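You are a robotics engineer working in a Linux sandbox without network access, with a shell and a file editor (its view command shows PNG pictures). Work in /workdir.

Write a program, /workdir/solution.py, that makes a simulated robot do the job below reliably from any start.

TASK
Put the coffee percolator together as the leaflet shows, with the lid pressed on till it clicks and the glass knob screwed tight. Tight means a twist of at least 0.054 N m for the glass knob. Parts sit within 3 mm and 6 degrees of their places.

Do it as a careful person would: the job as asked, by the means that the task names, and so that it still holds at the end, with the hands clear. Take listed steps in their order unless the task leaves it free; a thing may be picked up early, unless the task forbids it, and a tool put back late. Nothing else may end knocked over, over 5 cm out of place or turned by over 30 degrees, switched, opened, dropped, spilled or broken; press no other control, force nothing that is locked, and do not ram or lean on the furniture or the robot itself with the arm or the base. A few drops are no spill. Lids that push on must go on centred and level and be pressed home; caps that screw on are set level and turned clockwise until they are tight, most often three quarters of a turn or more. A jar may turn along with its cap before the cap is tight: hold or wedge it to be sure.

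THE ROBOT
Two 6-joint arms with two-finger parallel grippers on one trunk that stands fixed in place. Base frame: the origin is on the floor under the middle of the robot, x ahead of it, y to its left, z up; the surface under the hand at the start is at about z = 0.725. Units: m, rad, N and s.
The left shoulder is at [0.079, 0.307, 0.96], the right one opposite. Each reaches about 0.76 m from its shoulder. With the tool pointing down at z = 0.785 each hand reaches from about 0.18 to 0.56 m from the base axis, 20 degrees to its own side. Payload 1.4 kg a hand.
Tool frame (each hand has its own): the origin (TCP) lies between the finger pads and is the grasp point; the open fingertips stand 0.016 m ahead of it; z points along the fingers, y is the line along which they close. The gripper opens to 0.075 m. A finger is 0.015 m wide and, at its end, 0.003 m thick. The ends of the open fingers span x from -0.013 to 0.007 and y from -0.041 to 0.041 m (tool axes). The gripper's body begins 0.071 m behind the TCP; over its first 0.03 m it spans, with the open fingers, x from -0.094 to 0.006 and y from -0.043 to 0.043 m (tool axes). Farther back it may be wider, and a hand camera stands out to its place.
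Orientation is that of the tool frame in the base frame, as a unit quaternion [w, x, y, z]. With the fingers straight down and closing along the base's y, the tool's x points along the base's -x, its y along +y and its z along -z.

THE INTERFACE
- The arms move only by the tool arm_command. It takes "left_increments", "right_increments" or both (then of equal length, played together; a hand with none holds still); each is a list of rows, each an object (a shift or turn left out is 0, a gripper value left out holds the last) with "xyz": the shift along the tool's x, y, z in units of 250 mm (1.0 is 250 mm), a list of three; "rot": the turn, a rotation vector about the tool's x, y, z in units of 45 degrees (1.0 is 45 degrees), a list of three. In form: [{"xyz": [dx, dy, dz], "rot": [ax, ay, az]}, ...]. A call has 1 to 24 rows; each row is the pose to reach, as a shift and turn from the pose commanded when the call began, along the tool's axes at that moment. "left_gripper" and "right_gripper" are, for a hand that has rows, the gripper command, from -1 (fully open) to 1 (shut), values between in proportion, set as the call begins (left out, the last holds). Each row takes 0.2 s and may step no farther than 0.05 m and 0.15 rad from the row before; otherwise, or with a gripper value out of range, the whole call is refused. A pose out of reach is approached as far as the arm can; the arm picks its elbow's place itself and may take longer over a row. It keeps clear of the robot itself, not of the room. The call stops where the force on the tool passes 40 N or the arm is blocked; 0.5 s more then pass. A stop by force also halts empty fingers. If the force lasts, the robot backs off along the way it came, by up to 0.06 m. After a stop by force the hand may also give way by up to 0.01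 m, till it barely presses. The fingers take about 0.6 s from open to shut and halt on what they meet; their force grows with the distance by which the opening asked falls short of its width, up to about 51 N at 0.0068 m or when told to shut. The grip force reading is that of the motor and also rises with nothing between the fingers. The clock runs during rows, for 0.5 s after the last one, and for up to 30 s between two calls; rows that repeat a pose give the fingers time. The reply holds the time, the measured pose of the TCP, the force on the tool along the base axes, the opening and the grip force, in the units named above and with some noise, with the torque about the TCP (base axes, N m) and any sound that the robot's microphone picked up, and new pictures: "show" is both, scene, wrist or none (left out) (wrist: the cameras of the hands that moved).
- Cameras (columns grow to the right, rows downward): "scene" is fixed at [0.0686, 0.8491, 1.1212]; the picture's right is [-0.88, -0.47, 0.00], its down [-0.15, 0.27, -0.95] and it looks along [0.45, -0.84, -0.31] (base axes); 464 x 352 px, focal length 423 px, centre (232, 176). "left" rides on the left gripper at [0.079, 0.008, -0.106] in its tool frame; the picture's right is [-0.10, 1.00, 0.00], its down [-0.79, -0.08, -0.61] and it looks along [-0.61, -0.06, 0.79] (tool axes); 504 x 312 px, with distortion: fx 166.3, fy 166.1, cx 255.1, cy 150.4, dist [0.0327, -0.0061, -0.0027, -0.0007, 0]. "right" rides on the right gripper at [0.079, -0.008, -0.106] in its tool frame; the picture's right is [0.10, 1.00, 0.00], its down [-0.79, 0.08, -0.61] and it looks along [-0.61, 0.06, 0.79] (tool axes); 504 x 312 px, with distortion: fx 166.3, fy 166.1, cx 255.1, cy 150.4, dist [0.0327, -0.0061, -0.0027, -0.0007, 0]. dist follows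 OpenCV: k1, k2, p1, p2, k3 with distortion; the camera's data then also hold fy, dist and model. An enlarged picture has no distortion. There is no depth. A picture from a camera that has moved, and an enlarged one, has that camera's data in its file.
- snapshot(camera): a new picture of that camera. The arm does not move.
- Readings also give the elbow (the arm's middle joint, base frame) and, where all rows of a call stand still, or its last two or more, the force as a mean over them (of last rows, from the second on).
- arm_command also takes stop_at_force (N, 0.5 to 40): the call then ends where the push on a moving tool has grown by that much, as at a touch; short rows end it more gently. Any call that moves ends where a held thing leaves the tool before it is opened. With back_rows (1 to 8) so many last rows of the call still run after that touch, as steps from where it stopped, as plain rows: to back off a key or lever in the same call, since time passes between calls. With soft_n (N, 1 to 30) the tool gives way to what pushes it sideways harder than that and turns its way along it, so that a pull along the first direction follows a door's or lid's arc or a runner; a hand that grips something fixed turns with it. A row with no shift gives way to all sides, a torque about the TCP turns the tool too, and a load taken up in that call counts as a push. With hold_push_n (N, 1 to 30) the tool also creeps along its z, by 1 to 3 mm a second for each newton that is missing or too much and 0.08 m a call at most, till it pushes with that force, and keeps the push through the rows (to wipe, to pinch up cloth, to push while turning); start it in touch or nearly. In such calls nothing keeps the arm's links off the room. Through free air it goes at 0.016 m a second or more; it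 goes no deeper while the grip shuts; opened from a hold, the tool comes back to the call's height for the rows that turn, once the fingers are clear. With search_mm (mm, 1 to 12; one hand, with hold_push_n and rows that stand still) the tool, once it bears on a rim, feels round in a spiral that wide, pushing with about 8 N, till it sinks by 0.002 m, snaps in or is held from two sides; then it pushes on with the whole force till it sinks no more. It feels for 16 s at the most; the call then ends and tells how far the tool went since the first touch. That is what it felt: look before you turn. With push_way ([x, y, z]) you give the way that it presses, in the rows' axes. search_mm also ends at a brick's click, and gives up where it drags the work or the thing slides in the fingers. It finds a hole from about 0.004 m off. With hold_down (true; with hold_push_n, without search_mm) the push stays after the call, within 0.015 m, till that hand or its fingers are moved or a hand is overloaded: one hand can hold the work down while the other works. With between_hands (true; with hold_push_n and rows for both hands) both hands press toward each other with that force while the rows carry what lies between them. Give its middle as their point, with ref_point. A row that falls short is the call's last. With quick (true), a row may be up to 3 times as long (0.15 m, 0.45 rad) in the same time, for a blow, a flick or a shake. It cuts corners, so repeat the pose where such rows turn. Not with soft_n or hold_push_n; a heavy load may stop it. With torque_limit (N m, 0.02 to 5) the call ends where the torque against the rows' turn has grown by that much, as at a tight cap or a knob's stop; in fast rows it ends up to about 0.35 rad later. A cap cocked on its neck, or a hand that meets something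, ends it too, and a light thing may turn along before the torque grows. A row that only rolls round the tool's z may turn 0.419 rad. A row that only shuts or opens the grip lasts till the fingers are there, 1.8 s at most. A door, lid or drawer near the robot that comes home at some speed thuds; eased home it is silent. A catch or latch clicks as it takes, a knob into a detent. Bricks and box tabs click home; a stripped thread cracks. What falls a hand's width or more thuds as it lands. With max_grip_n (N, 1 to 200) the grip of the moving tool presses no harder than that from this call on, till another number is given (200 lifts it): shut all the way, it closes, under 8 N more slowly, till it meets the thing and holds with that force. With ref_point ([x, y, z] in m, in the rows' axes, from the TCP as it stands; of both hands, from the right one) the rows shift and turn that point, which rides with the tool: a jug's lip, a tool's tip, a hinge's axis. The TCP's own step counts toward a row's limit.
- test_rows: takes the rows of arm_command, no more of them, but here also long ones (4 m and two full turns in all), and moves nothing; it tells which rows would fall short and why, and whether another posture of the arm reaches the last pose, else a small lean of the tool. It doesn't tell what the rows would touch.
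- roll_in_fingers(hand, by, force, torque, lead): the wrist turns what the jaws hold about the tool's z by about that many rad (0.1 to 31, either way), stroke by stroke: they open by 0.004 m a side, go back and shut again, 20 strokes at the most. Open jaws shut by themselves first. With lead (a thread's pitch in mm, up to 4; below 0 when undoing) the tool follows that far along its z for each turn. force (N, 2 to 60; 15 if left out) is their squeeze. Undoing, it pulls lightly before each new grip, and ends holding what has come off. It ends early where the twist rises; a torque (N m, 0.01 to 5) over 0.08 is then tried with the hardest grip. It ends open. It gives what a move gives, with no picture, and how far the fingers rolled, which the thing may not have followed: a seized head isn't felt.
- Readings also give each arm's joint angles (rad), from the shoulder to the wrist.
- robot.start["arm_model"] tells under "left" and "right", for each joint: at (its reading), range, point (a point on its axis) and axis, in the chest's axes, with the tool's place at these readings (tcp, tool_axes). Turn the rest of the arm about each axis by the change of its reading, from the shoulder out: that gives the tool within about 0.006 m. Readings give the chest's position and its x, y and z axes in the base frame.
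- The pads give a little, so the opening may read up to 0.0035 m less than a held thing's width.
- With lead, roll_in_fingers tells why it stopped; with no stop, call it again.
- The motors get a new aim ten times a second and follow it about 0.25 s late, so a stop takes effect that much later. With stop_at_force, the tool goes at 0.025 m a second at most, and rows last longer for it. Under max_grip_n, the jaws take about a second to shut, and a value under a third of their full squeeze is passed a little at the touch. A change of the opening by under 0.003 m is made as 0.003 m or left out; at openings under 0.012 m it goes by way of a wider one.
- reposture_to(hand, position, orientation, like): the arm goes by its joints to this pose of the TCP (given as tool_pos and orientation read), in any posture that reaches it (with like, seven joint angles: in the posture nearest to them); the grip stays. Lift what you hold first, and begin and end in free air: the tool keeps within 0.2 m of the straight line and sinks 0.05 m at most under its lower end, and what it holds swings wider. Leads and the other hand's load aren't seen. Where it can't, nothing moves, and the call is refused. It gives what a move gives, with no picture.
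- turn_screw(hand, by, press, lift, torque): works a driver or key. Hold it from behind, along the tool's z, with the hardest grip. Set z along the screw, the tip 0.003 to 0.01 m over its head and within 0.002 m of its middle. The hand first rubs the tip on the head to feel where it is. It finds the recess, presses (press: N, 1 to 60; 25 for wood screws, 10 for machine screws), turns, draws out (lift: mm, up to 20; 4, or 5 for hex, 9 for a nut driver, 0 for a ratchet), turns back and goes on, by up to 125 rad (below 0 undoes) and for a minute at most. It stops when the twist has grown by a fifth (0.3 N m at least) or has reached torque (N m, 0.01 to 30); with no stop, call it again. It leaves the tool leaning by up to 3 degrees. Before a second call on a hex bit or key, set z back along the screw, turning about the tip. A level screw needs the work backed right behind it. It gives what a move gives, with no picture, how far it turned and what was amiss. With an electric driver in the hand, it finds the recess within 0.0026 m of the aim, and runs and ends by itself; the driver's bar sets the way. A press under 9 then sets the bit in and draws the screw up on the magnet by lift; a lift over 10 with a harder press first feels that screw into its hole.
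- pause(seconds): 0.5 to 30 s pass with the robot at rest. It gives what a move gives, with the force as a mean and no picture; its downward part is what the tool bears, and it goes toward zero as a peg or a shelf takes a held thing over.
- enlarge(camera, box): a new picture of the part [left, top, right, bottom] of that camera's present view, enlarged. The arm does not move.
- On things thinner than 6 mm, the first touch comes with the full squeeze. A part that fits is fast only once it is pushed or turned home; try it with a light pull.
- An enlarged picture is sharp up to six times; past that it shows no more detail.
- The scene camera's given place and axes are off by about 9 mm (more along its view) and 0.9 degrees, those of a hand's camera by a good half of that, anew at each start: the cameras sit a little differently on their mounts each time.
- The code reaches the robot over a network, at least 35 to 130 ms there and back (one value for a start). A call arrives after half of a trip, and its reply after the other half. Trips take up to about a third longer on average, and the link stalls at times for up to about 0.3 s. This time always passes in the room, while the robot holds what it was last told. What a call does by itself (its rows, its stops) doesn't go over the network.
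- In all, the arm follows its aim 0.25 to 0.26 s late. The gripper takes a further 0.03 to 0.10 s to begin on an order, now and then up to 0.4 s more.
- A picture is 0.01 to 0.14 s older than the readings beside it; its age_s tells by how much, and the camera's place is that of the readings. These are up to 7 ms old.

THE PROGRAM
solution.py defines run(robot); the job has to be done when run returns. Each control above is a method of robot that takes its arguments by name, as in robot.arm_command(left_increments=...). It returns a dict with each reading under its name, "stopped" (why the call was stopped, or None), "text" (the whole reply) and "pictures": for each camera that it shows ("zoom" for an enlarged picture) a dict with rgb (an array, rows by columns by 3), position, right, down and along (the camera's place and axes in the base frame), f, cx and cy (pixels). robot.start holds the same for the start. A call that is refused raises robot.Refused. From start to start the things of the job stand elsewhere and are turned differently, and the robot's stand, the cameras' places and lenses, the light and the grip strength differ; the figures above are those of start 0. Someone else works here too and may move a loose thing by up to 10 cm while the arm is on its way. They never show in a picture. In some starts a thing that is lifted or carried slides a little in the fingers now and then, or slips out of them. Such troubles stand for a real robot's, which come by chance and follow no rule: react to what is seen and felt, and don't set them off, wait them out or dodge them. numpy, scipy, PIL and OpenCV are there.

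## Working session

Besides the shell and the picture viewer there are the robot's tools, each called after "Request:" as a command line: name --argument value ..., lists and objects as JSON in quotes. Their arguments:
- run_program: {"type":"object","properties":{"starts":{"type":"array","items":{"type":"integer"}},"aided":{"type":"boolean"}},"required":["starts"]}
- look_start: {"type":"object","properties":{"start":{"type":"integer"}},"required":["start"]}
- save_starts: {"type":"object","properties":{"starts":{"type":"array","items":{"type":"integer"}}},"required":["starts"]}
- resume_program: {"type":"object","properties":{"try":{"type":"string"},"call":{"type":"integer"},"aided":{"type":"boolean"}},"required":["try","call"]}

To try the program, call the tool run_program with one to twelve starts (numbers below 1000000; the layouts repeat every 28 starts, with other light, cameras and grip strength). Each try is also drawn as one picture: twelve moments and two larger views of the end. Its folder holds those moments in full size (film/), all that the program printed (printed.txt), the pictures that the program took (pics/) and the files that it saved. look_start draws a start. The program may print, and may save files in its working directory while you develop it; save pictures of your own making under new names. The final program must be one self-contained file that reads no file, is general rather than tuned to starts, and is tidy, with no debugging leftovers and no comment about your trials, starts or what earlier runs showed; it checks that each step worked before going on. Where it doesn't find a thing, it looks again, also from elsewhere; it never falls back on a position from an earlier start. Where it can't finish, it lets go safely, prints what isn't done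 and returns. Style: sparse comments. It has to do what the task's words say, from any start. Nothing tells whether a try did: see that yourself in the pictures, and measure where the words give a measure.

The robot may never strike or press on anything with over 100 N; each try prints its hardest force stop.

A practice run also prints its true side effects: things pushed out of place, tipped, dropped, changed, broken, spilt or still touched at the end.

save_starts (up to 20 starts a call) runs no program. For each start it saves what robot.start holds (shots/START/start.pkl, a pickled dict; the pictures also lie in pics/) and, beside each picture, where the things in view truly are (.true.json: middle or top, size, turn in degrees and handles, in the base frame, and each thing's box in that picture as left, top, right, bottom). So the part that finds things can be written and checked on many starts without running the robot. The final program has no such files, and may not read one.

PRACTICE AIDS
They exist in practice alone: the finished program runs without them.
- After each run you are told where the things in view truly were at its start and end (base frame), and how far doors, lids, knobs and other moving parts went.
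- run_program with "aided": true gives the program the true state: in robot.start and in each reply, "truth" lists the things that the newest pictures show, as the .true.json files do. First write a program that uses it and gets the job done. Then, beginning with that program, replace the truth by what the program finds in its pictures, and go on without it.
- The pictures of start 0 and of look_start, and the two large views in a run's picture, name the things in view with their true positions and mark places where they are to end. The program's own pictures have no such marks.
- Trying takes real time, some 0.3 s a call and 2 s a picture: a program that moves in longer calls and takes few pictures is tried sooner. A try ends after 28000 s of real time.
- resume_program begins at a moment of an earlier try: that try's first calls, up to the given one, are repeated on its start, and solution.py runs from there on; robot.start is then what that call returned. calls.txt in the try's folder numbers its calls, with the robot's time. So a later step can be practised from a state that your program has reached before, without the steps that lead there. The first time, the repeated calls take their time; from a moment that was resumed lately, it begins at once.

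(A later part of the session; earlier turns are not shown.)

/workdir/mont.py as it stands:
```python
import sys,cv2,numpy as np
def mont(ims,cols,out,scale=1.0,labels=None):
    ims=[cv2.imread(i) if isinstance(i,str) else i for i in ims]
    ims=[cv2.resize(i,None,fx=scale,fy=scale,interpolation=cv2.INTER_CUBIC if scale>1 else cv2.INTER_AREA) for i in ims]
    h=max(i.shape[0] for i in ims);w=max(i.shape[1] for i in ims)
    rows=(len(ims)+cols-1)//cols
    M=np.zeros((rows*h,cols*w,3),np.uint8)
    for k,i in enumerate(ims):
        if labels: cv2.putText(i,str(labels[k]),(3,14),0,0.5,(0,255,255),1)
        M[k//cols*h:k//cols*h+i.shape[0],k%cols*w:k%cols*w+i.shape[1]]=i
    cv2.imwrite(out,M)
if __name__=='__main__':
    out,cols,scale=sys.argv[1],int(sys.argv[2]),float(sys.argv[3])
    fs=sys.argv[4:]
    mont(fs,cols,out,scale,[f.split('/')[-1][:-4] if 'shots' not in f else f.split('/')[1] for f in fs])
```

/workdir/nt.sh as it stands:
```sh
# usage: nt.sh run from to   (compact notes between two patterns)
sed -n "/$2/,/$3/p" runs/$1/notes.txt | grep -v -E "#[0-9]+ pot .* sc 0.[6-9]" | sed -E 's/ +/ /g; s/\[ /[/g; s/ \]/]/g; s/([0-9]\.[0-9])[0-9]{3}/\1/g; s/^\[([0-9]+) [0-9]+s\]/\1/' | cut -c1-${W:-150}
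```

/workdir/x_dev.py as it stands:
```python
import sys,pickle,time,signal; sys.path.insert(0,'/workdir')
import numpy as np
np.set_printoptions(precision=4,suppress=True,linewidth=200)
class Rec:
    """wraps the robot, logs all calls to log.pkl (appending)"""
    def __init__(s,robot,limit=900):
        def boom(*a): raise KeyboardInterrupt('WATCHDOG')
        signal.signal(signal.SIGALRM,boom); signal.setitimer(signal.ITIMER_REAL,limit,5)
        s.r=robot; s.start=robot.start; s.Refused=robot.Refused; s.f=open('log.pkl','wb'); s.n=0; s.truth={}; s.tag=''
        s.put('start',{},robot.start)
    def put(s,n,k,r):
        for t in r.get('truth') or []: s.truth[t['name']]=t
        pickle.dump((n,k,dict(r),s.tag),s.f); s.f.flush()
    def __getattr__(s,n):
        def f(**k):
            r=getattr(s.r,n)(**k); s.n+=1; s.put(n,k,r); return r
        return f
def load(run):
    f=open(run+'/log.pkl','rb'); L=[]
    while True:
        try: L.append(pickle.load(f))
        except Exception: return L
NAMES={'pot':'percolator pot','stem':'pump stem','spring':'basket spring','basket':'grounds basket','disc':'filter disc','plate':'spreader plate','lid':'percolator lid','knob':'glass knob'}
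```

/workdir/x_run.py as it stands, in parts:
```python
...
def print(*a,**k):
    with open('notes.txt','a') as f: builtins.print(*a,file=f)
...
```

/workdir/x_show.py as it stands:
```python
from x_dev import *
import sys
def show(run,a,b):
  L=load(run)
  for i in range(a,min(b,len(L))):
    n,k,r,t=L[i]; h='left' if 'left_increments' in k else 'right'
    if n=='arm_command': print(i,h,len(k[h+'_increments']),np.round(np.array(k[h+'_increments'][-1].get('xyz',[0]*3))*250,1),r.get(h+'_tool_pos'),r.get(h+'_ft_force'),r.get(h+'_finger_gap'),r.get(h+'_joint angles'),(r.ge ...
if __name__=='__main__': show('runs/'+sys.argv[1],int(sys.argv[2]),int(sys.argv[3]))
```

Request:
run_program --starts '[38,34,41,33,30,31,36,37,67,57]' --aided true

```text
start 38: the program ran to its end; ended at 903 s after 600 calls; force stops 0; side effects: none; picture: runs/029_start38/film.png
truly, at the start (base frame, m): percolator pot middle [0.502, 0.157, 0.792], turned 123.0 degrees; pump stem middle [0.358, 0.453, 0.804], turned 138.0 degrees; basket spring middle [0.409, -0.163, 0.741], turned 36.0 degrees; grounds basket middle [0.337, 0.318, 0.753], turned 52.0 degrees; filter disc middle [0.494, -0.186, 0.738], turned 77.0 degrees; spreader plate middle [0.499, 0.406, 0.742], turned 0.0 degrees; percolator lid middle [0.407, -0.058, 0.749], turned 129.0 degrees; glass knob middle [0.586, -0.168, 0.748], turned -158.0 degrees; teal prep board middle [0.45, -0.107, 0.729], turned -91.0 degrees; blue prep board middle [0.457, 0.424, 0.729], turned -90.0 degrees; yellow beaker middle [0.535, -0.35, 0.769], turned -90.0 degrees; green beaker middle [0.63, -0.305, 0.769], turned -90.0 degrees
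truly, at the end (base frame, m): percolator pot middle [0.522, 0.153, 0.792], turned 112.0 degrees; pump stem middle [0.524, 0.149, 0.8], turned 98.0 degrees; grounds basket middle [0.524, 0.15, 0.826], turned 63.0 degrees; spreader plate middle [0.524, 0.15, 0.849], turned -53.0 degrees; percolator lid middle [0.523, 0.15, 0.87], turned 146.0 degrees; glass knob middle [0.523, 0.15, 0.895], turned -114.0 degrees; blue prep board middle [0.457, 0.424, 0.729], turned -90.0 degrees; yellow beaker middle [0.535, -0.35, 0.769], turned -90.0 degrees; yellow beaker lid middle [0.525, -0.455, 0.735], turned -90.0 degrees; teal prep board middle [0.45, -0.107, 0.729], turned -91.0 degrees; green beaker lid middle [0.525, -0.55, 0.735], turned -90.0 degrees; green beaker middle [0.63, -0.305, 0.769], turned -90.0 degrees; purple beaker lid middle [0.525, -0.645, 0.735], turned -90.0 degrees
done
calls 600 troubles 0

start 34: the program ran to its end; ended at 688 s after 410 calls; force stops 0; side effects: none; picture: runs/029_start34/film.png
truly, at the start (base frame, m): percolator pot middle [0.419, 0.033, 0.792], turned 149.0 degrees; pump stem middle [0.501, 0.208, 0.804], turned 98.0 degrees; basket spring middle [0.334, -0.112, 0.732], turned 91.0 degrees; grounds basket middle [0.311, 0.292, 0.753], turned 26.0 degrees; filter disc middle [0.546, -0.321, 0.738], turned 176.0 degrees; spreader plate middle [0.604, 0.242, 0.742], turned 98.0 degrees; percolator lid middle [0.351, -0.282, 0.749], turned 21.0 degrees; glass knob middle [0.639, -0.191, 0.748], turned -12.0 degrees; blue prep board middle [0.453, 0.307, 0.729], turned -87.0 degrees; teal prep board middle [0.493, -0.212, 0.729], turned -93.0 degrees; yellow beaker middle [0.585, -0.45, 0.769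], turned -90.0 degrees
truly, at the end (base frame, m): percolator pot middle [0.419, 0.033, 0.792], turned 149.0 degrees; pump stem middle [0.42, 0.032, 0.8], turned 66.0 degrees; basket spring middle [0.357, -0.125, 0.741], turned 95.0 degrees; grounds basket middle [0.311, 0.292, 0.753], turned 26.0 degrees; filter disc middle [0.546, -0.322, 0.738], turned 177.0 degrees; spreader plate middle [0.604, 0.242, 0.742], turned 98.0 degrees; percolator lid middle [0.351, -0.283, 0.749], turned 21.0 degrees; glass knob middle [0.64, -0.191, 0.748], turned -11.0 degrees; blue prep board middle [0.453, 0.307, 0.729], turned -87.0 degrees; teal prep board middle [0.494, -0.213, 0.729], turned -92.0 degrees; yellow beaker middle [0.585, -0.45, 0.769], turned -90.0 degrees; yellow beaker lid middle [0.575, -0.555, 0.735], turned -90.0 degrees
FAILED Trouble('the spring is not where it was seen')
calls 410 troubles 6

start 41: the program ran to its end; ended at 839 s after 514 calls; force stops 0; side effects: none; picture: runs/029_start41/film.png
truly, at the start (base frame, m): percolator pot middle [0.456, 0.217, 0.792], turned 140.0 degrees; pump stem middle [0.379, 0.368, 0.804], turned 102.0 degrees; basket spring middle [0.413, -0.083, 0.741], turned 105.0 degrees; grounds basket middle [0.314, 0.477, 0.751], turned 166.0 degrees; filter disc middle [0.433, -0.168, 0.738], turned -163.0 degrees; spreader plate middle [0.427, 0.593, 0.74], turned 163.0 degrees; percolator lid middle [0.515, 0.017, 0.749], turned -165.0 degrees; glass knob middle [0.531, -0.153, 0.748], turned 51.0 degrees; blue prep board middle [0.475, 0.475, 0.729], turned -90.0 degrees; yellow beaker lid middle [0.575, -0.405, 0.735], turned -90.0 degrees; green beaker lid middle [0.575, -0.5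, 0.735], turned -90.0 degrees; yellow beaker middle [0.585, -0.3, 0.769], turned -90.0 degrees; purple beaker lid middle [0.575, -0.595, 0.735], turned -90.0 degrees
truly, at the end (base frame, m): percolator pot middle [0.457, 0.217, 0.792], turned 131.0 degrees; pump stem middle [0.459, 0.216, 0.8], turned 56.0 degrees; grounds basket middle [0.459, 0.216, 0.826], turned 84.0 degrees; spreader plate middle [0.459, 0.216, 0.849], turned 82.0 degrees; percolator lid middle [0.459, 0.215, 0.87], turned -167.0 degrees; glass knob middle [0.459, 0.215, 0.895], turned 101.0 degrees; blue prep board middle [0.475, 0.475, 0.729], turned -90.0 degrees; yellow beaker middle [0.585, -0.3, 0.769], turned -90.0 degrees; yellow beaker lid middle [0.575, -0.405, 0.735], turned -90.0 degrees; green beaker lid middle [0.575, -0.5, 0.735], turned -90.0 degrees; purple beaker lid middle [0.575, -0.595, 0.735], turned -90.0 degrees; teal prep board middle [0.509, -0.056, 0.729], turned -77.0 degrees
done
calls 514 troubles 0

start 33: the program ran to its end; ended at 894 s after 559 calls; force stops 0; side effects: none; picture: runs/029_start33/film.png
truly, at the start (base frame, m): percolator pot middle [0.437, 0.166, 0.792], turned -78.0 degrees; pump stem middle [0.565, 0.361, 0.804], turned -49.0 degrees; basket spring middle [0.355, -0.017, 0.741], turned 16.0 degrees; grounds basket middle [0.42, 0.369, 0.753], turned -23.0 degrees; filter disc middle [0.457, -0.041, 0.738], turned -54.0 degrees; spreader plate middle [0.477, 0.485, 0.742], turned 143.0 degrees; percolator lid middle [0.602, -0.01, 0.749], turned 110.0 degrees; glass knob middle [0.568, -0.161, 0.748], turned -126.0 degrees; teal prep board middle [0.487, -0.102, 0.729], turned -84.0 degrees; blue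 prep board middle [0.519, 0.438, 0.729], turned -91.0 degrees
truly, at the end (base frame, m): percolator pot middle [0.434, 0.166, 0.792], turned -97.0 degrees; pump stem middle [0.435, 0.168, 0.8], turned -80.0 degrees; grounds basket middle [0.435, 0.168, 0.826], turned -57.0 degrees; spreader plate middle [0.434, 0.168, 0.849], turned 82.0 degrees; percolator lid middle [0.435, 0.168, 0.87], turned 126.0 degrees; glass knob middle [0.435, 0.168, 0.895], turned -89.0 degrees; yellow beaker middle [0.585, -0.35, 0.769], turned -90.0 degrees; blue prep board middle [0.519, 0.438, 0.729], turned -91.0 degrees; yellow beaker lid middle [0.575, -0.455, 0.735], turned -90.0 degrees; teal prep board middle [0.487, -0.102, 0.729], turned -84.0 degrees; green beaker lid middle [0.575, -0.55, 0.735], turned -90.0 degrees; green beaker middle [0.68, -0.305, 0.769], turned -90.0 degrees
done
calls 559 troubles 0

start 30: the program ran to its end; ended at 842 s after 539 calls; force stops 0; side effects: none; picture: runs/029_start30/film.png
truly, at the start (base frame, m): percolator pot middle [0.541, 0.194, 0.792], turned -77.0 degrees; pump stem middle [0.506, 0.421, 0.804], turned 99.0 degrees; basket spring middle [0.294, 0.013, 0.733], turned 47.0 degrees; grounds basket middle [0.263, 0.348, 0.753], turned -177.0 degrees; filter disc middle [0.453, -0.15, 0.738], turned -55.0 degrees; spreader plate middle [0.345, 0.505, 0.742], turned 106.0 degrees; percolator lid middle [0.43, 0.002, 0.749], turned 88.0 degrees; glass knob middle [0.312, -0.134, 0.748], turned 151.0 degrees; teal prep board middle [0.444, -0.083, 0.729], turned -70.0 degrees; blue prep board middle [0.396, 0.431, 0.729], turned -87.0 degrees; yellow beaker middle [0.535, -0.35, 0.769], turned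 -90.0 degrees
truly, at the end (base frame, m): percolator pot middle [0.542, 0.194, 0.792], turned -86.0 degrees; pump stem middle [0.541, 0.198, 0.8], turned 60.0 degrees; grounds basket middle [0.541, 0.198, 0.826], turned 95.0 degrees; spreader plate middle [0.541, 0.198, 0.849], turned 48.0 degrees; percolator lid middle [0.542, 0.197, 0.87], turned 100.0 degrees; glass knob middle [0.542, 0.197, 0.895], turned -172.0 degrees; blue prep board middle [0.396, 0.431, 0.729], turned -87.0 degrees; yellow beaker middle [0.535, -0.35, 0.769], turned -90.0 degrees; yellow beaker lid middle [0.525, -0.455, 0.735], turned -90.0 degrees; teal prep board middle [0.444, -0.083, 0.729], turned -70.0 degrees; green beaker lid middle [0.525, -0.55, 0.735], turned -90.0 degrees; green beaker middle [0.63, -0.305, 0.769], turned -90.0 degrees; purple beaker lid middle [0.525, -0.645, 0.735], turned -90.0 degrees
done
calls 539 troubles 0

start 31: the program ran to its end; ended at 979 s after 571 calls; force stops 0; side effects: none; picture: runs/029_start31/film.png
truly, at the start (base frame, m): percolator pot middle [0.325, 0.09, 0.792], turned 173.0 degrees; pump stem middle [0.484, 0.31, 0.804], turned -48.0 degrees; basket spring middle [0.228, -0.253, 0.741], turned -34.0 degrees; grounds basket middle [0.244, 0.314, 0.753], turned 23.0 degrees; filter disc middle [0.35, -0.276, 0.737], turned -172.0 degrees; spreader plate middle [0.37, 0.469, 0.74], turned 142.0 degrees; percolator lid middle [0.446, -0.101, 0.749], turned -117.0 degrees; glass knob middle [0.267, -0.006, 0.74], turned -30.0 degrees; blue prep board middle [0.361, 0.347, 0.729], turned -82.0 degrees; teal prep board middle [0.347, -0.16, 0.729], turned -85.0 degrees; yellow beaker middle [0.485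, -0.4, 0.769], turned -90.0 degrees; green beaker middle [0.58, -0.355, 0.769], turned -90.0 degrees; yellow beaker lid middle [0.475, -0.505, 0.735], turned -90.0 degrees
truly, at the end (base frame, m): percolator pot middle [0.325, 0.09, 0.792], turned 163.0 degrees; pump stem middle [0.329, 0.089, 0.8], turned -104.0 degrees; grounds basket middle [0.329, 0.09, 0.826], turned -103.0 degrees; spreader plate middle [0.329, 0.089, 0.849], turned 57.0 degrees; percolator lid middle [0.328, 0.089, 0.87], turned -119.0 degrees; glass knob middle [0.328, 0.089, 0.895], turned 132.0 degrees; blue prep board middle [0.361, 0.347, 0.729], turned -82.0 degrees; yellow beaker middle [0.485, -0.4, 0.769], turned -90.0 degrees; teal prep board middle [0.347, -0.16, 0.729], turned -85.0 degrees; yellow beaker lid middle [0.475, -0.505, 0.735], turned -90.0 degrees; green beaker middle [0.58, -0.355, 0.769], turned -90.0 degrees; green beaker lid middle [0.475, -0.6, 0.735], turned -90.0 degrees; purple beaker middle [0.675, -0.4, 0.769], turned -90.0 degrees
done
calls 571 troubles 0

start 36: the program ran to its end; ended at 1272 s after 785 calls; force stops 0; side effects: none; picture: runs/029_start36/film.png
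truly, at the start (base frame, m): percolator pot middle [0.458, 0.106, 0.792], turned 31.0 degrees; pump stem middle [0.598, 0.285, 0.804], turned -140.0 degrees; basket spring middle [0.593, -0.266, 0.741], turned -13.0 degrees; grounds basket middle [0.343, 0.261, 0.751], turned 180.0 degrees; filter disc middle [0.384, -0.113, 0.738], turned -160.0 degrees; spreader plate middle [0.463, 0.472, 0.742], turned 109.0 degrees; percolator lid middle [0.62, -0.18, 0.749], turned 0.0 degrees; glass knob middle [0.336, -0.211, 0.748], turned -76.0 degrees; teal prep board middle [0.477, -0.17, 0.729], turned -86.0 degrees; blue prep board middle [0.494, 0.37, 0.729], turned -83.0 degrees; yellow beaker middle [0.585, -0.4, 0.769], turned -90.0 degrees
truly, at the end (base frame, m): percolator pot middle [0.458, 0.105, 0.792], turned 21.0 degrees; grounds basket middle [0.454, 0.105, 0.826], turned 160.0 degrees; spreader plate middle [0.455, 0.105, 0.849], turned 56.0 degrees; percolator lid middle [0.455, 0.104, 0.87], turned 2.0 degrees; glass knob middle [0.455, 0.104, 0.895], turned -54.0 degrees; blue prep board middle [0.494, 0.37, 0.729], turned -83.0 degrees; teal prep board middle [0.477, -0.17, 0.729], turned -86.0 degrees; yellow beaker middle [0.585, -0.4, 0.769], turned -90.0 degrees; yellow beaker lid middle [0.575, -0.505, 0.735], turned -90.0 degrees
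done
calls 785 troubles 5

start 37: the program ran to its end; ended at 953 s after 630 calls; force stops 0; side effects: none; picture: runs/029_start37/film.png
truly, at the start (base frame, m): percolator pot middle [0.519, 0.12, 0.792], turned 74.0 degrees; pump stem middle [0.429, 0.321, 0.804], turned -116.0 degrees; basket spring middle [0.363, -0.086, 0.741], turned -128.0 degrees; grounds basket middle [0.43, 0.445, 0.753], turned -175.0 degrees; filter disc middle [0.536, -0.252, 0.736], turned -4.0 degrees; spreader plate middle [0.55, 0.402, 0.742], turned -63.0 degrees; percolator lid middle [0.538, -0.135, 0.749], turned -105.0 degrees; glass knob middle [0.299, -0.161, 0.748], turned 85.0 degrees; teal prep board middle [0.412, -0.148, 0.729], turned -82.0 degrees; blue prep board middle [0.462, 0.354, 0.729], turned -91.0 degrees; yellow beaker middle [0.535, -0.4, 0.769], turned -90.0 degrees
truly, at the end (base frame, m): percolator pot middle [0.52, 0.119, 0.792], turned 65.0 degrees; grounds basket middle [0.517, 0.117, 0.826], turned 125.0 degrees; spreader plate middle [0.517, 0.117, 0.849], turned -104.0 degrees; percolator lid middle [0.519, 0.116, 0.87], turned -71.0 degrees; glass knob middle [0.519, 0.116, 0.895], turned 107.0 degrees; blue prep board middle [0.462, 0.354, 0.729], turned -91.0 degrees; yellow beaker middle [0.535, -0.4, 0.769], turned -90.0 degrees; teal prep board middle [0.412, -0.148, 0.729], turned -82.0 degrees; yellow beaker lid middle [0.525, -0.505, 0.735], turned -90.0 degrees; green beaker middle [0.63, -0.355, 0.769], turned -90.0 degrees; green beaker lid middle [0.525, -0.6, 0.735], turned -90.0 degrees
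done
calls 630 troubles 1

start 67: the program ran to its end; ended at 1182 s after 736 calls; force stops 0; side effects: none; picture: runs/029_start67/film.png
truly, at the start (base frame, m): percolator pot middle [0.515, 0.112, 0.792], turned 113.0 degrees; pump stem middle [0.661, 0.299, 0.804], turned 56.0 degrees; basket spring middle [0.637, -0.049, 0.732], turned -179.0 degrees; grounds basket middle [0.524, 0.456, 0.753], turned 105.0 degrees; filter disc middle [0.558, -0.25, 0.738], turned -143.0 degrees; spreader plate middle [0.658, 0.418, 0.742], turned -59.0 degrees; percolator lid middle [0.529, -0.13, 0.749], turned 49.0 degrees; glass knob middle [0.373, -0.248, 0.748], turned -90.0 degrees; teal prep board middle [0.51, -0.197, 0.729], turned -82.0 degrees; blue prep board middle [0.555, 0.367, 0.729], turned -93.0 degrees
truly, at the end (base frame, m): percolator pot middle [0.516, 0.11, 0.792], turned 104.0 degrees; grounds basket middle [0.516, 0.108, 0.826], turned 45.0 degrees; spreader plate middle [0.516, 0.107, 0.849], turned -105.0 degrees; percolator lid middle [0.517, 0.108, 0.87], turned 70.0 degrees; glass knob middle [0.517, 0.108, 0.895], turned -53.0 degrees; teal prep board middle [0.51, -0.197, 0.729], turned -82.0 degrees; blue prep board middle [0.555, 0.367, 0.729], turned -93.0 degrees; yellow beaker middle [0.635, -0.4, 0.769], turned -90.0 degrees; yellow beaker lid middle [0.625, -0.505, 0.735], turned -90.0 degrees
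done
calls 736 troubles 1

start 57: the program ran to its end; ended at 1094 s after 680 calls; force stops 0; side effects: none; picture: runs/029_start57/film.png
truly, at the start (base frame, m): percolator pot middle [0.523, 0.08, 0.792], turned -74.0 degrees; pump stem middle [0.781, 0.305, 0.739], turned -122.0 degrees; basket spring middle [0.525, -0.147, 0.741], turned -34.0 degrees; grounds basket middle [0.411, 0.32, 0.753], turned 70.0 degrees; filter disc middle [0.382, -0.305, 0.738], turned 90.0 degrees; spreader plate middle [0.549, 0.442, 0.741], turned -41.0 degrees; percolator lid middle [0.643, -0.143, 0.747], turned 9.0 degrees; glass knob middle [0.526, -0.209, 0.748], turned -149.0 degrees; teal prep board middle [0.492, -0.242, 0.729], turned -88.0 degrees; blue prep board middle [0.525, 0.325, 0.729], turned -88.0 degrees; yellow beaker middle [0.635, -0.45, 0.769], turned -90.0 degrees
truly, at the end (base frame, m): percolator pot middle [0.523, 0.079, 0.792], turned -84.0 degrees; pump stem middle [0.523, 0.083, 0.8], turned -56.0 degrees; grounds basket middle [0.523, 0.083, 0.826], turned 25.0 degrees; spreader plate middle [0.522, 0.083, 0.849], turned -117.0 degrees; percolator lid middle [0.522, 0.082, 0.87], turned 22.0 degrees; glass knob middle [0.522, 0.082, 0.895], turned -115.0 degrees; blue prep board middle [0.525, 0.325, 0.729], turned -88.0 degrees; teal prep board middle [0.492, -0.242, 0.729], turned -88.0 degrees; yellow beaker middle [0.635, -0.45, 0.769], turned -90.0 degrees
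done
calls 680 troubles 0
```

```bash
cd /workdir; W=150 ./nt.sh 029_start34 "===== spring" "XXXX" | head -75 | cut -c1-125
```

```text
101 ===== spring
105 #21 examine right spring sc 0.39 d [5.9 30.6 2.6] da 1.7 tilt 1.7 [0.39 0.01]
108 #22 examine right spring sc 0.39 d [5.9 30.6 2.6] da 1.7 tilt 1.7 [0.25 0.29]
108 TROUBLE the spring is not where it was seen
138 #23 stock pot [0.421 0.042] stem [0.42 0.043] basket [0.314 0.29] lid [0.358 -0.272] disc [0.55 -0.31] plate [0.598 0.236
142 #24 examine right spring sc 0.01 d [-4.5 33.5 0.7] da 5.2 tilt 5.2 [0.01 0.01]
145 #25 examine right spring sc 0.32 d [8. 44.9 0.6] da 2.8 tilt 2.8 [0.32 0.27]
148 #26 examine right spring sc 0.00 d [29.2 16.1 2.5] da 89.8 tilt 89.8 [0. 0.]
151 #27 examine right spring sc 0.00 d [29.2 16.1 2.5] da 89.8 tilt 89.8 [0. 0.]
151 TROUBLE the spring is not where it was seen
181 #28 stock pot [0.42 0.038] stem [0.42 0.039] basket [0.316 0.288] lid [0.358 -0.274] disc [0.55 -0.31] plate [0.598 0.236
188 #33 seated spring sc 0.01 d [1.1 -0.4 44.9] da 0.3 tilt 0.3
192 #34 examine right spring sc 0.13 d [-2.3 -9.9 -1.4] da 89.1 tilt 89.1 [0.06 0.13]
195 #35 examine right spring sc 0.13 d [-2.3 -9.9 -1.4] da 89.1 tilt 89.1 [0.01 0.01]
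198 #36 examine right spring sc 0.00 d [28.9 15.5 3.] da 90.0 tilt 90.0 [0. 0.]
201 #37 examine right spring sc 0.00 d [28.9 15.5 3.] da 90.0 tilt 90.0 [0. 0.]
205 #38 examine left spring sc 0.02 d [10.6 18.1 -0.6] da 89.6 tilt 89.6 [0.01 0.02]
208 #39 examine left spring sc 0.02 d [10.6 18.1 -0.6] da 89.6 tilt 89.6 [0. 0.]
208 TROUBLE the spring is not where it was seen
238 #40 stock pot [0.421 0.043] stem [0.421 0.044] basket [0.314 0.29] lid [0.358 -0.272] disc [0.55 -0.31] plate [0.598 0.23
242 #41 examine right spring sc 0.00 d [27.9 16.2 2.] da 89.6 tilt 89.6 [0. 0.]
245 #42 examine right spring sc 0.00 d [27.9 16.2 2.] da 89.6 tilt 89.6 [0. 0.]
249 #43 examine left spring sc 0.00 d [-9.5 -14.4 -0.3] da 3.5 tilt 3.5 [0. 0.]
252 #44 examine left spring sc 0.00 d [-7.4 -22.7 5.9] da 89.8 tilt 89.8 [0. 0.]
252 TROUBLE the spring is not where it was seen
282 #45 stock pot [0.42 0.042] stem [0.42 0.043] basket [0.314 0.29] lid [0.358 -0.272] disc [0.55 -0.31] plate [0.598 0.236]
289 #50 seated spring sc 0.03 d [0.6 0.3 43.9] da 1.5 tilt 1.5
293 #51 examine right spring sc 0.00 d [28.7 17.5 2.1] da 89.8 tilt 89.8 [0. 0.]
296 #52 examine right spring sc 0.00 d [28.7 17.5 2.1] da 89.8 tilt 89.8 [0. 0.]
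299 #53 examine right spring sc 0.32 d [21.8 23.5 -1.3] da 90.7 tilt 90.7 [0.25 0.32]
302 #54 examine right spring sc 0.32 d [21.8 23.5 -1.3] da 90.7 tilt 90.7 [0.3 0.29]
306 #55 examine left spring sc 0.03 d [-15.2 3.8 -1.4] da 90.2 tilt 90.2 [0.03 0.03]
309 #56 examine left spring sc 0.03 d [-15.2 3.8 -1.4] da 90.2 tilt 90.2 [0. 0.]
313 #57 examine right spring sc 0.00 d [-16. -2.3 0.2] da 91.3 tilt 91.3 [0. 0.]
313 TROUBLE the spring is not where it was seen
343 #58 stock pot [0.42 0.04] stem [0.42 0.04] basket [0.314 0.29] lid [0.358 -0.274] disc [0.55 -0.31] plate [0.598 0.236] k
348 #59 examine right spring sc 0.11 d [-25. -1.3 0.3] da 89.6 tilt 89.6 [0.06 0.11]
351 #60 examine right spring sc 0.11 d [-25. -1.3 0.3] da 89.6 tilt 89.6 [0. 0.02]
354 #61 examine right spring sc 0.00 d [28.9 16. 2.3] da 89.8 tilt 89.8 [0. 0.]
357 #62 examine right spring sc 0.00 d [28.9 16. 2.3] da 89.8 tilt 89.8 [0. 0.]
362 #63 examine left spring sc 0.71 d [-2.3 -7.3 -1.4] da 89.3 tilt 89.3 [0.45 0.71]
365 #64 examine left spring sc 0.79 d [-3.9 -9.7 0.9] da 90.0 tilt 90.0 [0.51 0.79]
365 offset [10. 8. 0.] -12.0
365 plan right 2 65 (array([0.368, -0.112, 0.733]), array([0., 0., 1.]))
371 #65 sight right spring sc 0.72 d [-0. -2.2 -3.2] da 2.9 tilt 90.4
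373 press 2 None [0.3 -0.1 0.7] [0.6, 0.0, 4.6] None
373 felt 1.9
377 #66 sight right spring sc 0.76 d [0.3 0.9 -0.6] da 0.9 tilt 90.5
384 gripped 14.2 [-3.6 2.8 0.5]
386 #67 held right spring sc 0.83 d [-0.4 -0.8 -0.4] da 0.0 tilt 88.2
388 #68 held right spring sc 0.88 d [-0. -0.2 -0.2] da 0.0 tilt 15.2
390 press 2 None [0.3 -0.1 0.7] [-9.7, -5.2, 15.6] None
391 press 2 None [0.3 -0.1 0.7] [-13.2, -6.5, 21.2] None
391 put down [1.3 0.1 -1.8]
398 #69 examine left spring sc 0.77 d [2.4 -17.3 -0.9] da 1.6 tilt 1.6 [0.77 0.63]
401 #70 examine left spring sc 0.77 d [2.4 -17.3 -0.9] da 1.6 tilt 1.6 [0.73 0.67]
401 offset [4. 8. 0.] 12.0
401 plan left 0 20 None
404 #71 sight left spring sc 0.09 d [-0.9 -10.6 -0.9] da 0.5 tilt 0.5
404 TROUBLE the spring is not where it was seen
Traceback (most recent call last):
 File "/workdir/x_full.py", line 4, in run
 try: J.assemble(); builtins.print('done')
 ~~~~~~~~~~^^
 File "/workdir/core.py", line 1956, in assemble
 self.persist(self.install, shape)
 ~~~~~~~~~~~~^^^^^^^^^^^^^^^^^^^^^
 File "/workdir/core.py", line 1950, in persist
 raise last
 File "/workdir/core.py", line 1946, in persist
 return step(*arguments, attempt)
 File "/workdir/core.py", line 1855, in install
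 self.fetch(shape, 1 + attempt)
 ~~~~~~~~~~^^^^^^^^^^^^^^^^^^^^
 File "/workdir/core.py", line 1644, in fetch
```

```bash
cd /workdir && grep stock runs/029_start34/notes.txt | sed -E 's/.*(knob.*)/\1/'; python3 x_show.py 029_start34 386 396 | cut -c1-150; python3 - <<'E'
from x_dev import *
L=load('runs/029_start34'); last=None
for i,e in enumerate(L):
    for t in e[2].get('truth') or []:
        if t['name']=='basket spring' and (t['centre'],t['tilt'])!=last: last=(t['centre'],t['tilt']); print(i,last)
E
cd runs/029_start34/ov && python3 /workdir/mont.py /workdir/v/m.png 4 0.62 001_stock* 023_stock* 040_stock* 058_stock* 021a* 053a* 069a* 071a*
```

```text
knob [ 0.65  -0.178] spring [ 0.514 -0.322]
knob [ 0.65  -0.178] spring [ 0.55 -0.56]
knob [ 0.65  -0.178] spring [ 0.28  -0.216]
knob [ 0.65  -0.178] spring [ 0.688 -0.522]
knob [ 0.65  -0.178] spring [0.818 0.18 ]
knob [ 0.65  -0.178] spring [ 0.282 -0.216]
387 right 20 [  8.5 -23.7  -1.2] [0.3451, -0.1353, 0.7829] [0.7, -0.2, 1.0] 0.0139 [0.548, 0.284, 0.0, 2.744, -0.721, 1.623, 0.017]  
389 right 4 [11.6  1.  26.5] [0.3553, -0.1289, 0.756] [-1.4, -1.0, 2.2] 0.0139 [0.55, 0.463, 0.0, 2.698, -0.853, 1.625, 0.017]  
390 right 20 [0 0 0] [0.3565, -0.1299, 0.7418] [-9.7, -5.2, 15.6] 0.0139 [0.543, 0.56, 0.0, 2.704, -0.976, 1.62, 0.009]  
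391 right 12 [0 0 0] [0.3563, -0.1293, 0.7416] [-13.2, -6.5, 21.2] 0.0139 [0.545, 0.562, 0.0, 2.702, -0.974, 1.62, 0.01]  
392 right 6 [0 0 0] [0.3586, -0.1289, 0.7418] [-0.7, -0.6, 3.5] 0.0229 [0.545, 0.565, 0.0, 2.697, -0.977, 1.623, 0.009]  
393 right 6 [-19.1  -0.4 -35.3] [0.345, -0.1358, 0.777] [1.5, -0.7, -3.2] 0.0229 [0.546, 0.319, 0.0, 2.751, -0.764, 1.62, 0.01]  
394 right 16 [ -39.9 -168.4 -249.3] [0.2847, -0.357, 0.9746] [1.0, -0.6, -1.2] 0.0229 [-0.236, -0.03, 0.0, 1.869, 1.253, 1.587, -0.016]  
395 left 24 [  14.8 -478.7  114.6] [0.3806, -0.1199, 0.8602] [-4.1, 4.4, -1.2] 0.0751 [0.922, 1.0, 0.0, 0.813, 1.009, 1.588, 0.035]  
0 ([0.334, -0.112, 0.732], 90)
384 ([0.329, -0.107, 0.737], 92)
385 ([0.346, -0.109, 0.76], 95)
387 ([0.348, -0.131, 0.782], 168)
389 ([0.358, -0.125, 0.755], 168)
390 ([0.359, -0.125, 0.742], 169)
391 ([0.359, -0.125, 0.742], 168)
392 ([0.357, -0.125, 0.741], 180)
```

View /workdir/v/m.png

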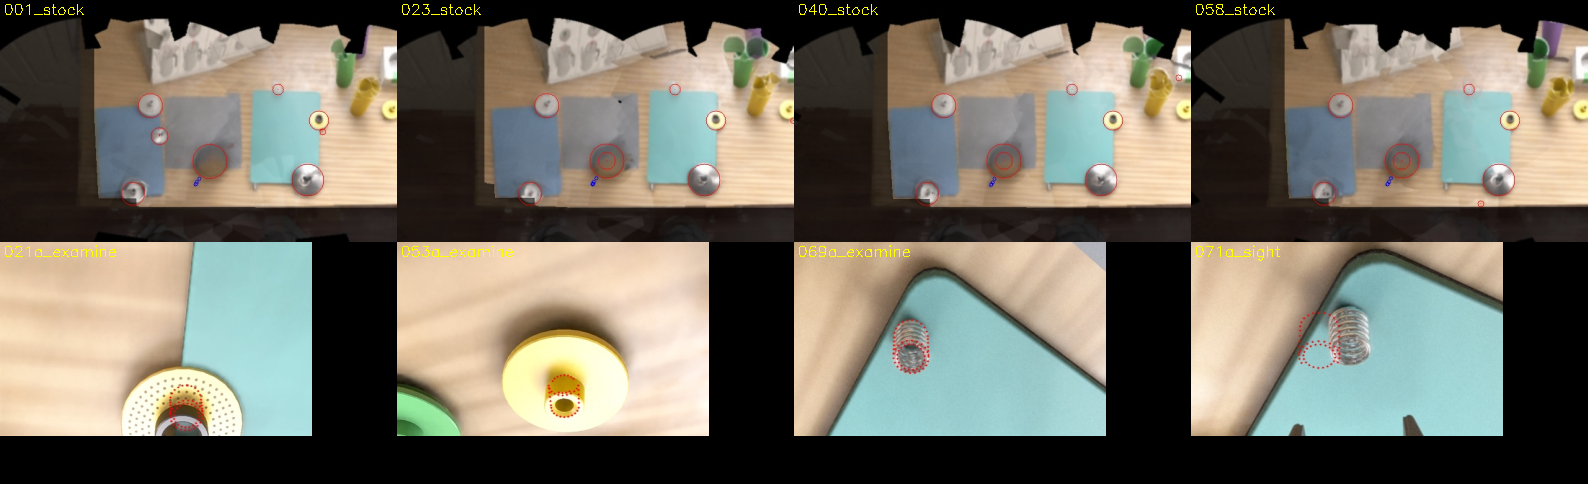

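```bash
cd /workdir; ls; wc -l src/*.py
```

```text
__pycache__
build.sh
core.py
det.pkl
fin.pkl
final.py
mont.py
nt.sh
parts.pkl
pics
runs
shots
solution.py
src
start0
tr.py
use.sh
v
x_ba.py
x_ba2.py
x_ba3.py
x_cam.py
x_cam2.py
x_collect.py
x_d1.py
x_d2.py
x_d3.py
x_d4.py
x_d5.py
x_data.py
x_dev.py
x_dim.py
x_e1.py
x_e2.py
x_e3.py
x_fe.py
x_fin.py
x_full.py
x_g1.py
x_g2.py
x_g3.py
x_g4.py
x_g5.py
x_g6.py
x_hys.py
x_k1.py
x_k2.py
x_k3.py
x_knob.py
x_l1.py
x_l2.py
x_l3.py
x_lib.py
x_m1.py
x_n1.py
x_n2.py
x_n3.py
x_n4.py
x_n5.py
x_p1.py
x_p2.py
x_part.py
x_r1.py
x_r2.py
x_r3.py
x_r4.py
x_r5.py
x_r6.py
x_r7.py
x_r8.py
x_r9.py
x_run.py
x_s1.py
x_show.py
x_side.py
x_t1.py
x_t10.py
x_t11.py
x_t12.py
x_t13.py
x_t14.py
x_t2.py
x_t3.py
x_t4.py
x_t5.py
x_t6.py
x_t7.py
x_t8.py
x_t9.py
  165 src/a_base.py
  189 src/b_view.py
  262 src/c1_fit.py
   43 src/c1b_mount.py
   48 src/c2_parts.py
  168 src/d_arm.py
  385 src/e_world.py
  127 src/f_find.py
  273 src/g_hands.py
  277 src/h_job.py
   50 src/i_run.py
 1987 total
```

```bash
cd /workdir; cat src/f_find.py
```

```text
# ---------------------------------------------------------------- finding the parts

def plane_edges(grid, views, z):
    """The views' edge directions, laid onto a level plane."""
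    total, count = 0, 10
    for view in views:
        rgb, seen = grid.lay(view, z)
        distance = norm(grid.points(z) - view.p)
        weight = seen * (distance < 0.55) / distance ** 2
        total = total + directions(cv2.GaussianBlur(log_tones(rgb), (0, 0), 1), 1) * weight[..., None]
        count = count + weight
    return (total / count[..., None]).astype(np.float32)


def align_arms(views, calibrations):
    """Turn both arms about their bases until they agree on the edges that lie between them."""
    grid, reach = Map((0.16, -0.28), (0.66, 0.28), 2 * MM), 20
    swings = np.array([np.cross(UP, [0.4, 0, 0] - SHOULDER[c.hand])[:2] for c in calibrations]).T * [-1, 1]
    for _ in range(2):
        fields = [plane_edges(grid, [v for v in views if v.calibration is c], TABLE + 4 * MM) for c in calibrations]
        first, second = (field - cv2.GaussianBlur(field, (0, 0), 5) for field in fields)
        scores = cv2.matchTemplate(first, second[reach:-reach, reach:-reach], cv2.TM_CCORR)
        shift = (np.array(np.unravel_index(scores.argmax(), scores.shape)) - reach) * grid.step
        note('align', shift * 1000)
        for c, yaw in zip(calibrations, np.linalg.solve(swings, shift)):
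            c.values[0] += yaw
        for view in views:
            view.place()


def rings(field, radius):
    """How well a circle of this radius (in cells) lies on edges."""
    y, x = np.mgrid[-32:33, -32:33]
    d = np.hypot(x, y) + 1e-6
    band = np.exp(-((d - radius) / 1.2) ** 2)
    band /= band.sum() * d * d
    return cv2.filter2D(field[..., 0], -1, band * (x * x - y * y)) + cv2.filter2D(field[..., 1], -1, band * 2 * x * y)


def excess(layer, core, surround):
    """How far each spot stands out over all that lies round it (sizes in cells)."""
    circle = cv2.circle(np.zeros((2 * surround + 1,) * 2, np.uint8), (surround, surround), surround, 1)
    return np.clip(cv2.GaussianBlur(layer, (0, 0), core) - cv2.dilate(cv2.blur(layer, (3, 3)), circle), 0, 0.3)


def spots(grid, views, sizes):
    """A map of clutter, and for each size a map of spots that are greyer, lighter or darker than their ground."""
    totals, count = 0, 30
    for view in views:
        rgb, seen = grid.lay(view, TABLE + 0.017)
        distance = norm(grid.points(TABLE) - view.p)
        weight = cv2.erode(seen.astype(np.uint8), np.ones((9, 9), np.uint8)) * (distance < 0.55) / distance ** 4
        tones = log_tones(cv2.medianBlur(rgb, 5))
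        odd, grey = tones - log_tones(cv2.medianBlur(rgb, 31)), tones.mean(2)
        layers = [np.minimum(np.ptp(odd, axis=2) + 0.3 * np.abs(odd.mean(2)), 0.2)]
        layers += [excess(-np.ptp(tones, axis=2), *size) + 0.3 * (excess(grey, *size) + excess(-grey, *size)) for size in sizes]
        totals, count = totals + weight * np.array(layers), count + weight
    return [cv2.GaussianBlur(total / count, (0, 0), 1.5) for total in totals]


def likelihoods(world, views):
    """A map for each part, in the order in which they are best told from the rest."""
    grid = world.table.map
    high, middle, low = (plane_edges(grid, views, TABLE + z) for z in (0.135, 0.045, 0.013))
    clutter, stem, knob, spring = spots(grid, views, [(4, 20), (3, 16), (1.5, 10)])
    fresh = excess(np.maximum(clutter - world.bare, 0), 1.5, 16)
    world.bare = np.minimum(world.bare, cv2.dilate(clutter, np.ones((5, 5), np.uint8)))
    cells = MM / grid.step
    maps = {POT: rings(high, 46.6 * cells), BASKET: rings(middle, 35 * cells), LID: rings(low, 49.5 * cells),
            DISC: rings(low, 28.4 * cells) + rings(low, 12 * cells), PLATE: rings(low, 37.4 * cells),
            STEM: rings(low, 24 * cells) + 2 * stem, KNOB: knob, SPRING: spring}
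    near_boards = np.clip((world.table.among_boards + 0.2) / 0.08, 0, 1)
    wanted = next(shape for shape in (*PARTS, POT) if shape not in world.fitted)
    return {shape: layer * near_boards + fresh * (shape is wanted) for shape, layer in maps.items()}


def resting(lead, table):
    """The ways in which a part may rest near this lead, in families of like poses."""
    shape, centre = lead.shape, lead.p if lead.shape is STEM else lead.middle
    spot = np.r_[centre[:2], table.height(centre)]
    if shape not in RESTS:
        return [[Body(shape, spot)] + [Body(shape, spot + 2 * MM * UP, UP + 0.2 * level(way)) for way in np.arange(6) * np.pi / 3]]
    ways = np.radians({STEM: np.arange(0, 360, 6), SPRING: np.arange(0, 180, 15), KNOB: np.arange(0, 360, 20)}[shape])
    families = [[laid(shape, spot, way, tilt) for way in (ways if tilt % 180 else ways[:1])] for tilt in RESTS[shape]]
    return [[body.shifted((spot - body.p) * [1, 1, 0] * (shape is STEM)) for body in family] for family in families]


def best_views(views, point, count):
    def worth(view):
        uv = view.project(point + 0.03 * level(np.arange(4) * np.pi / 2))
        return (sample(view.unblocked(), uv[None], cv2.INTER_NEAREST) > 0).all() / norm(view.p - point)
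    return sorted(views, key=worth)[-count:]


def find_leads(world, views):
    """For each loose part, the bodies that may be it, likeliest first; the first goes into the world."""
    table, leads = world.table, {}
    points = table.map.points(TABLE).reshape(-1, 3)
    points[:, 2] = table.height(points)
    allowed = (table.top & (table.off_beakers > 0.02)).ravel()
    layers = {shape: np.where(allowed, layer.ravel(), -1) for shape, layer in likelihoods(world, views).items()
              if shape not in world.fitted}
    world.bodies = {shape: body for shape, body in world.bodies.items() if shape is POT or shape in world.fitted}
    shape = COVERED if LID in world.fitted else POT
    pots = [Body(shape, np.r_[points[k, :2], TABLE]) for k in peaks(layers.pop(POT), points, 0.025, 2)]
    pot = max((locate([body], best_views(views, body.top, 4), Doubt(8 * MM, 0.1, 0.1 * MM)) for body in pots), key=lambda body: body.score)
    if POT in world.bodies:
        world.move_pot((pot.p - world.pot.p) * [1, 1, 0])
    else:
        world.bodies[POT] = Body(POT, np.r_[pot.p[:2], TABLE])
    for shape, scores in layers.items():
        free = np.all([norm((points - point)[:, :2]) > body.shape.radius + 8 * MM
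                       for body in world.around(shape) for point in np.linspace(body.p, body.top, 6)], 0)
        found = peaks(np.where(free, scores, -1), points, 0.025, 4)
        if shape is KNOB and SPRING in layers:  # from afar these two look alike, so they are placed as a pair
            found.sort(key=lambda k: -scores[k] - layers[SPRING][free & (norm(points - points[k]) > 0.025)].max())
        bodies = [Body(shape, points[k]) for k in found]
        if shape is SPRING:
            bodies.insert(1, Body(shape, world.bodies[KNOB].p))
        if shape is STEM:
            bodies = [locate(sum(resting(body, table), []), best_views(views, body.p, 2), Doubt(0.012, 3, 2 * MM), world.around(shape), 2)
                      for body in bodies]
            bodies.sort(key=lambda body: -body.score)
        leads[shape], world.bodies[shape] = bodies, bodies[0]
    return leads
```

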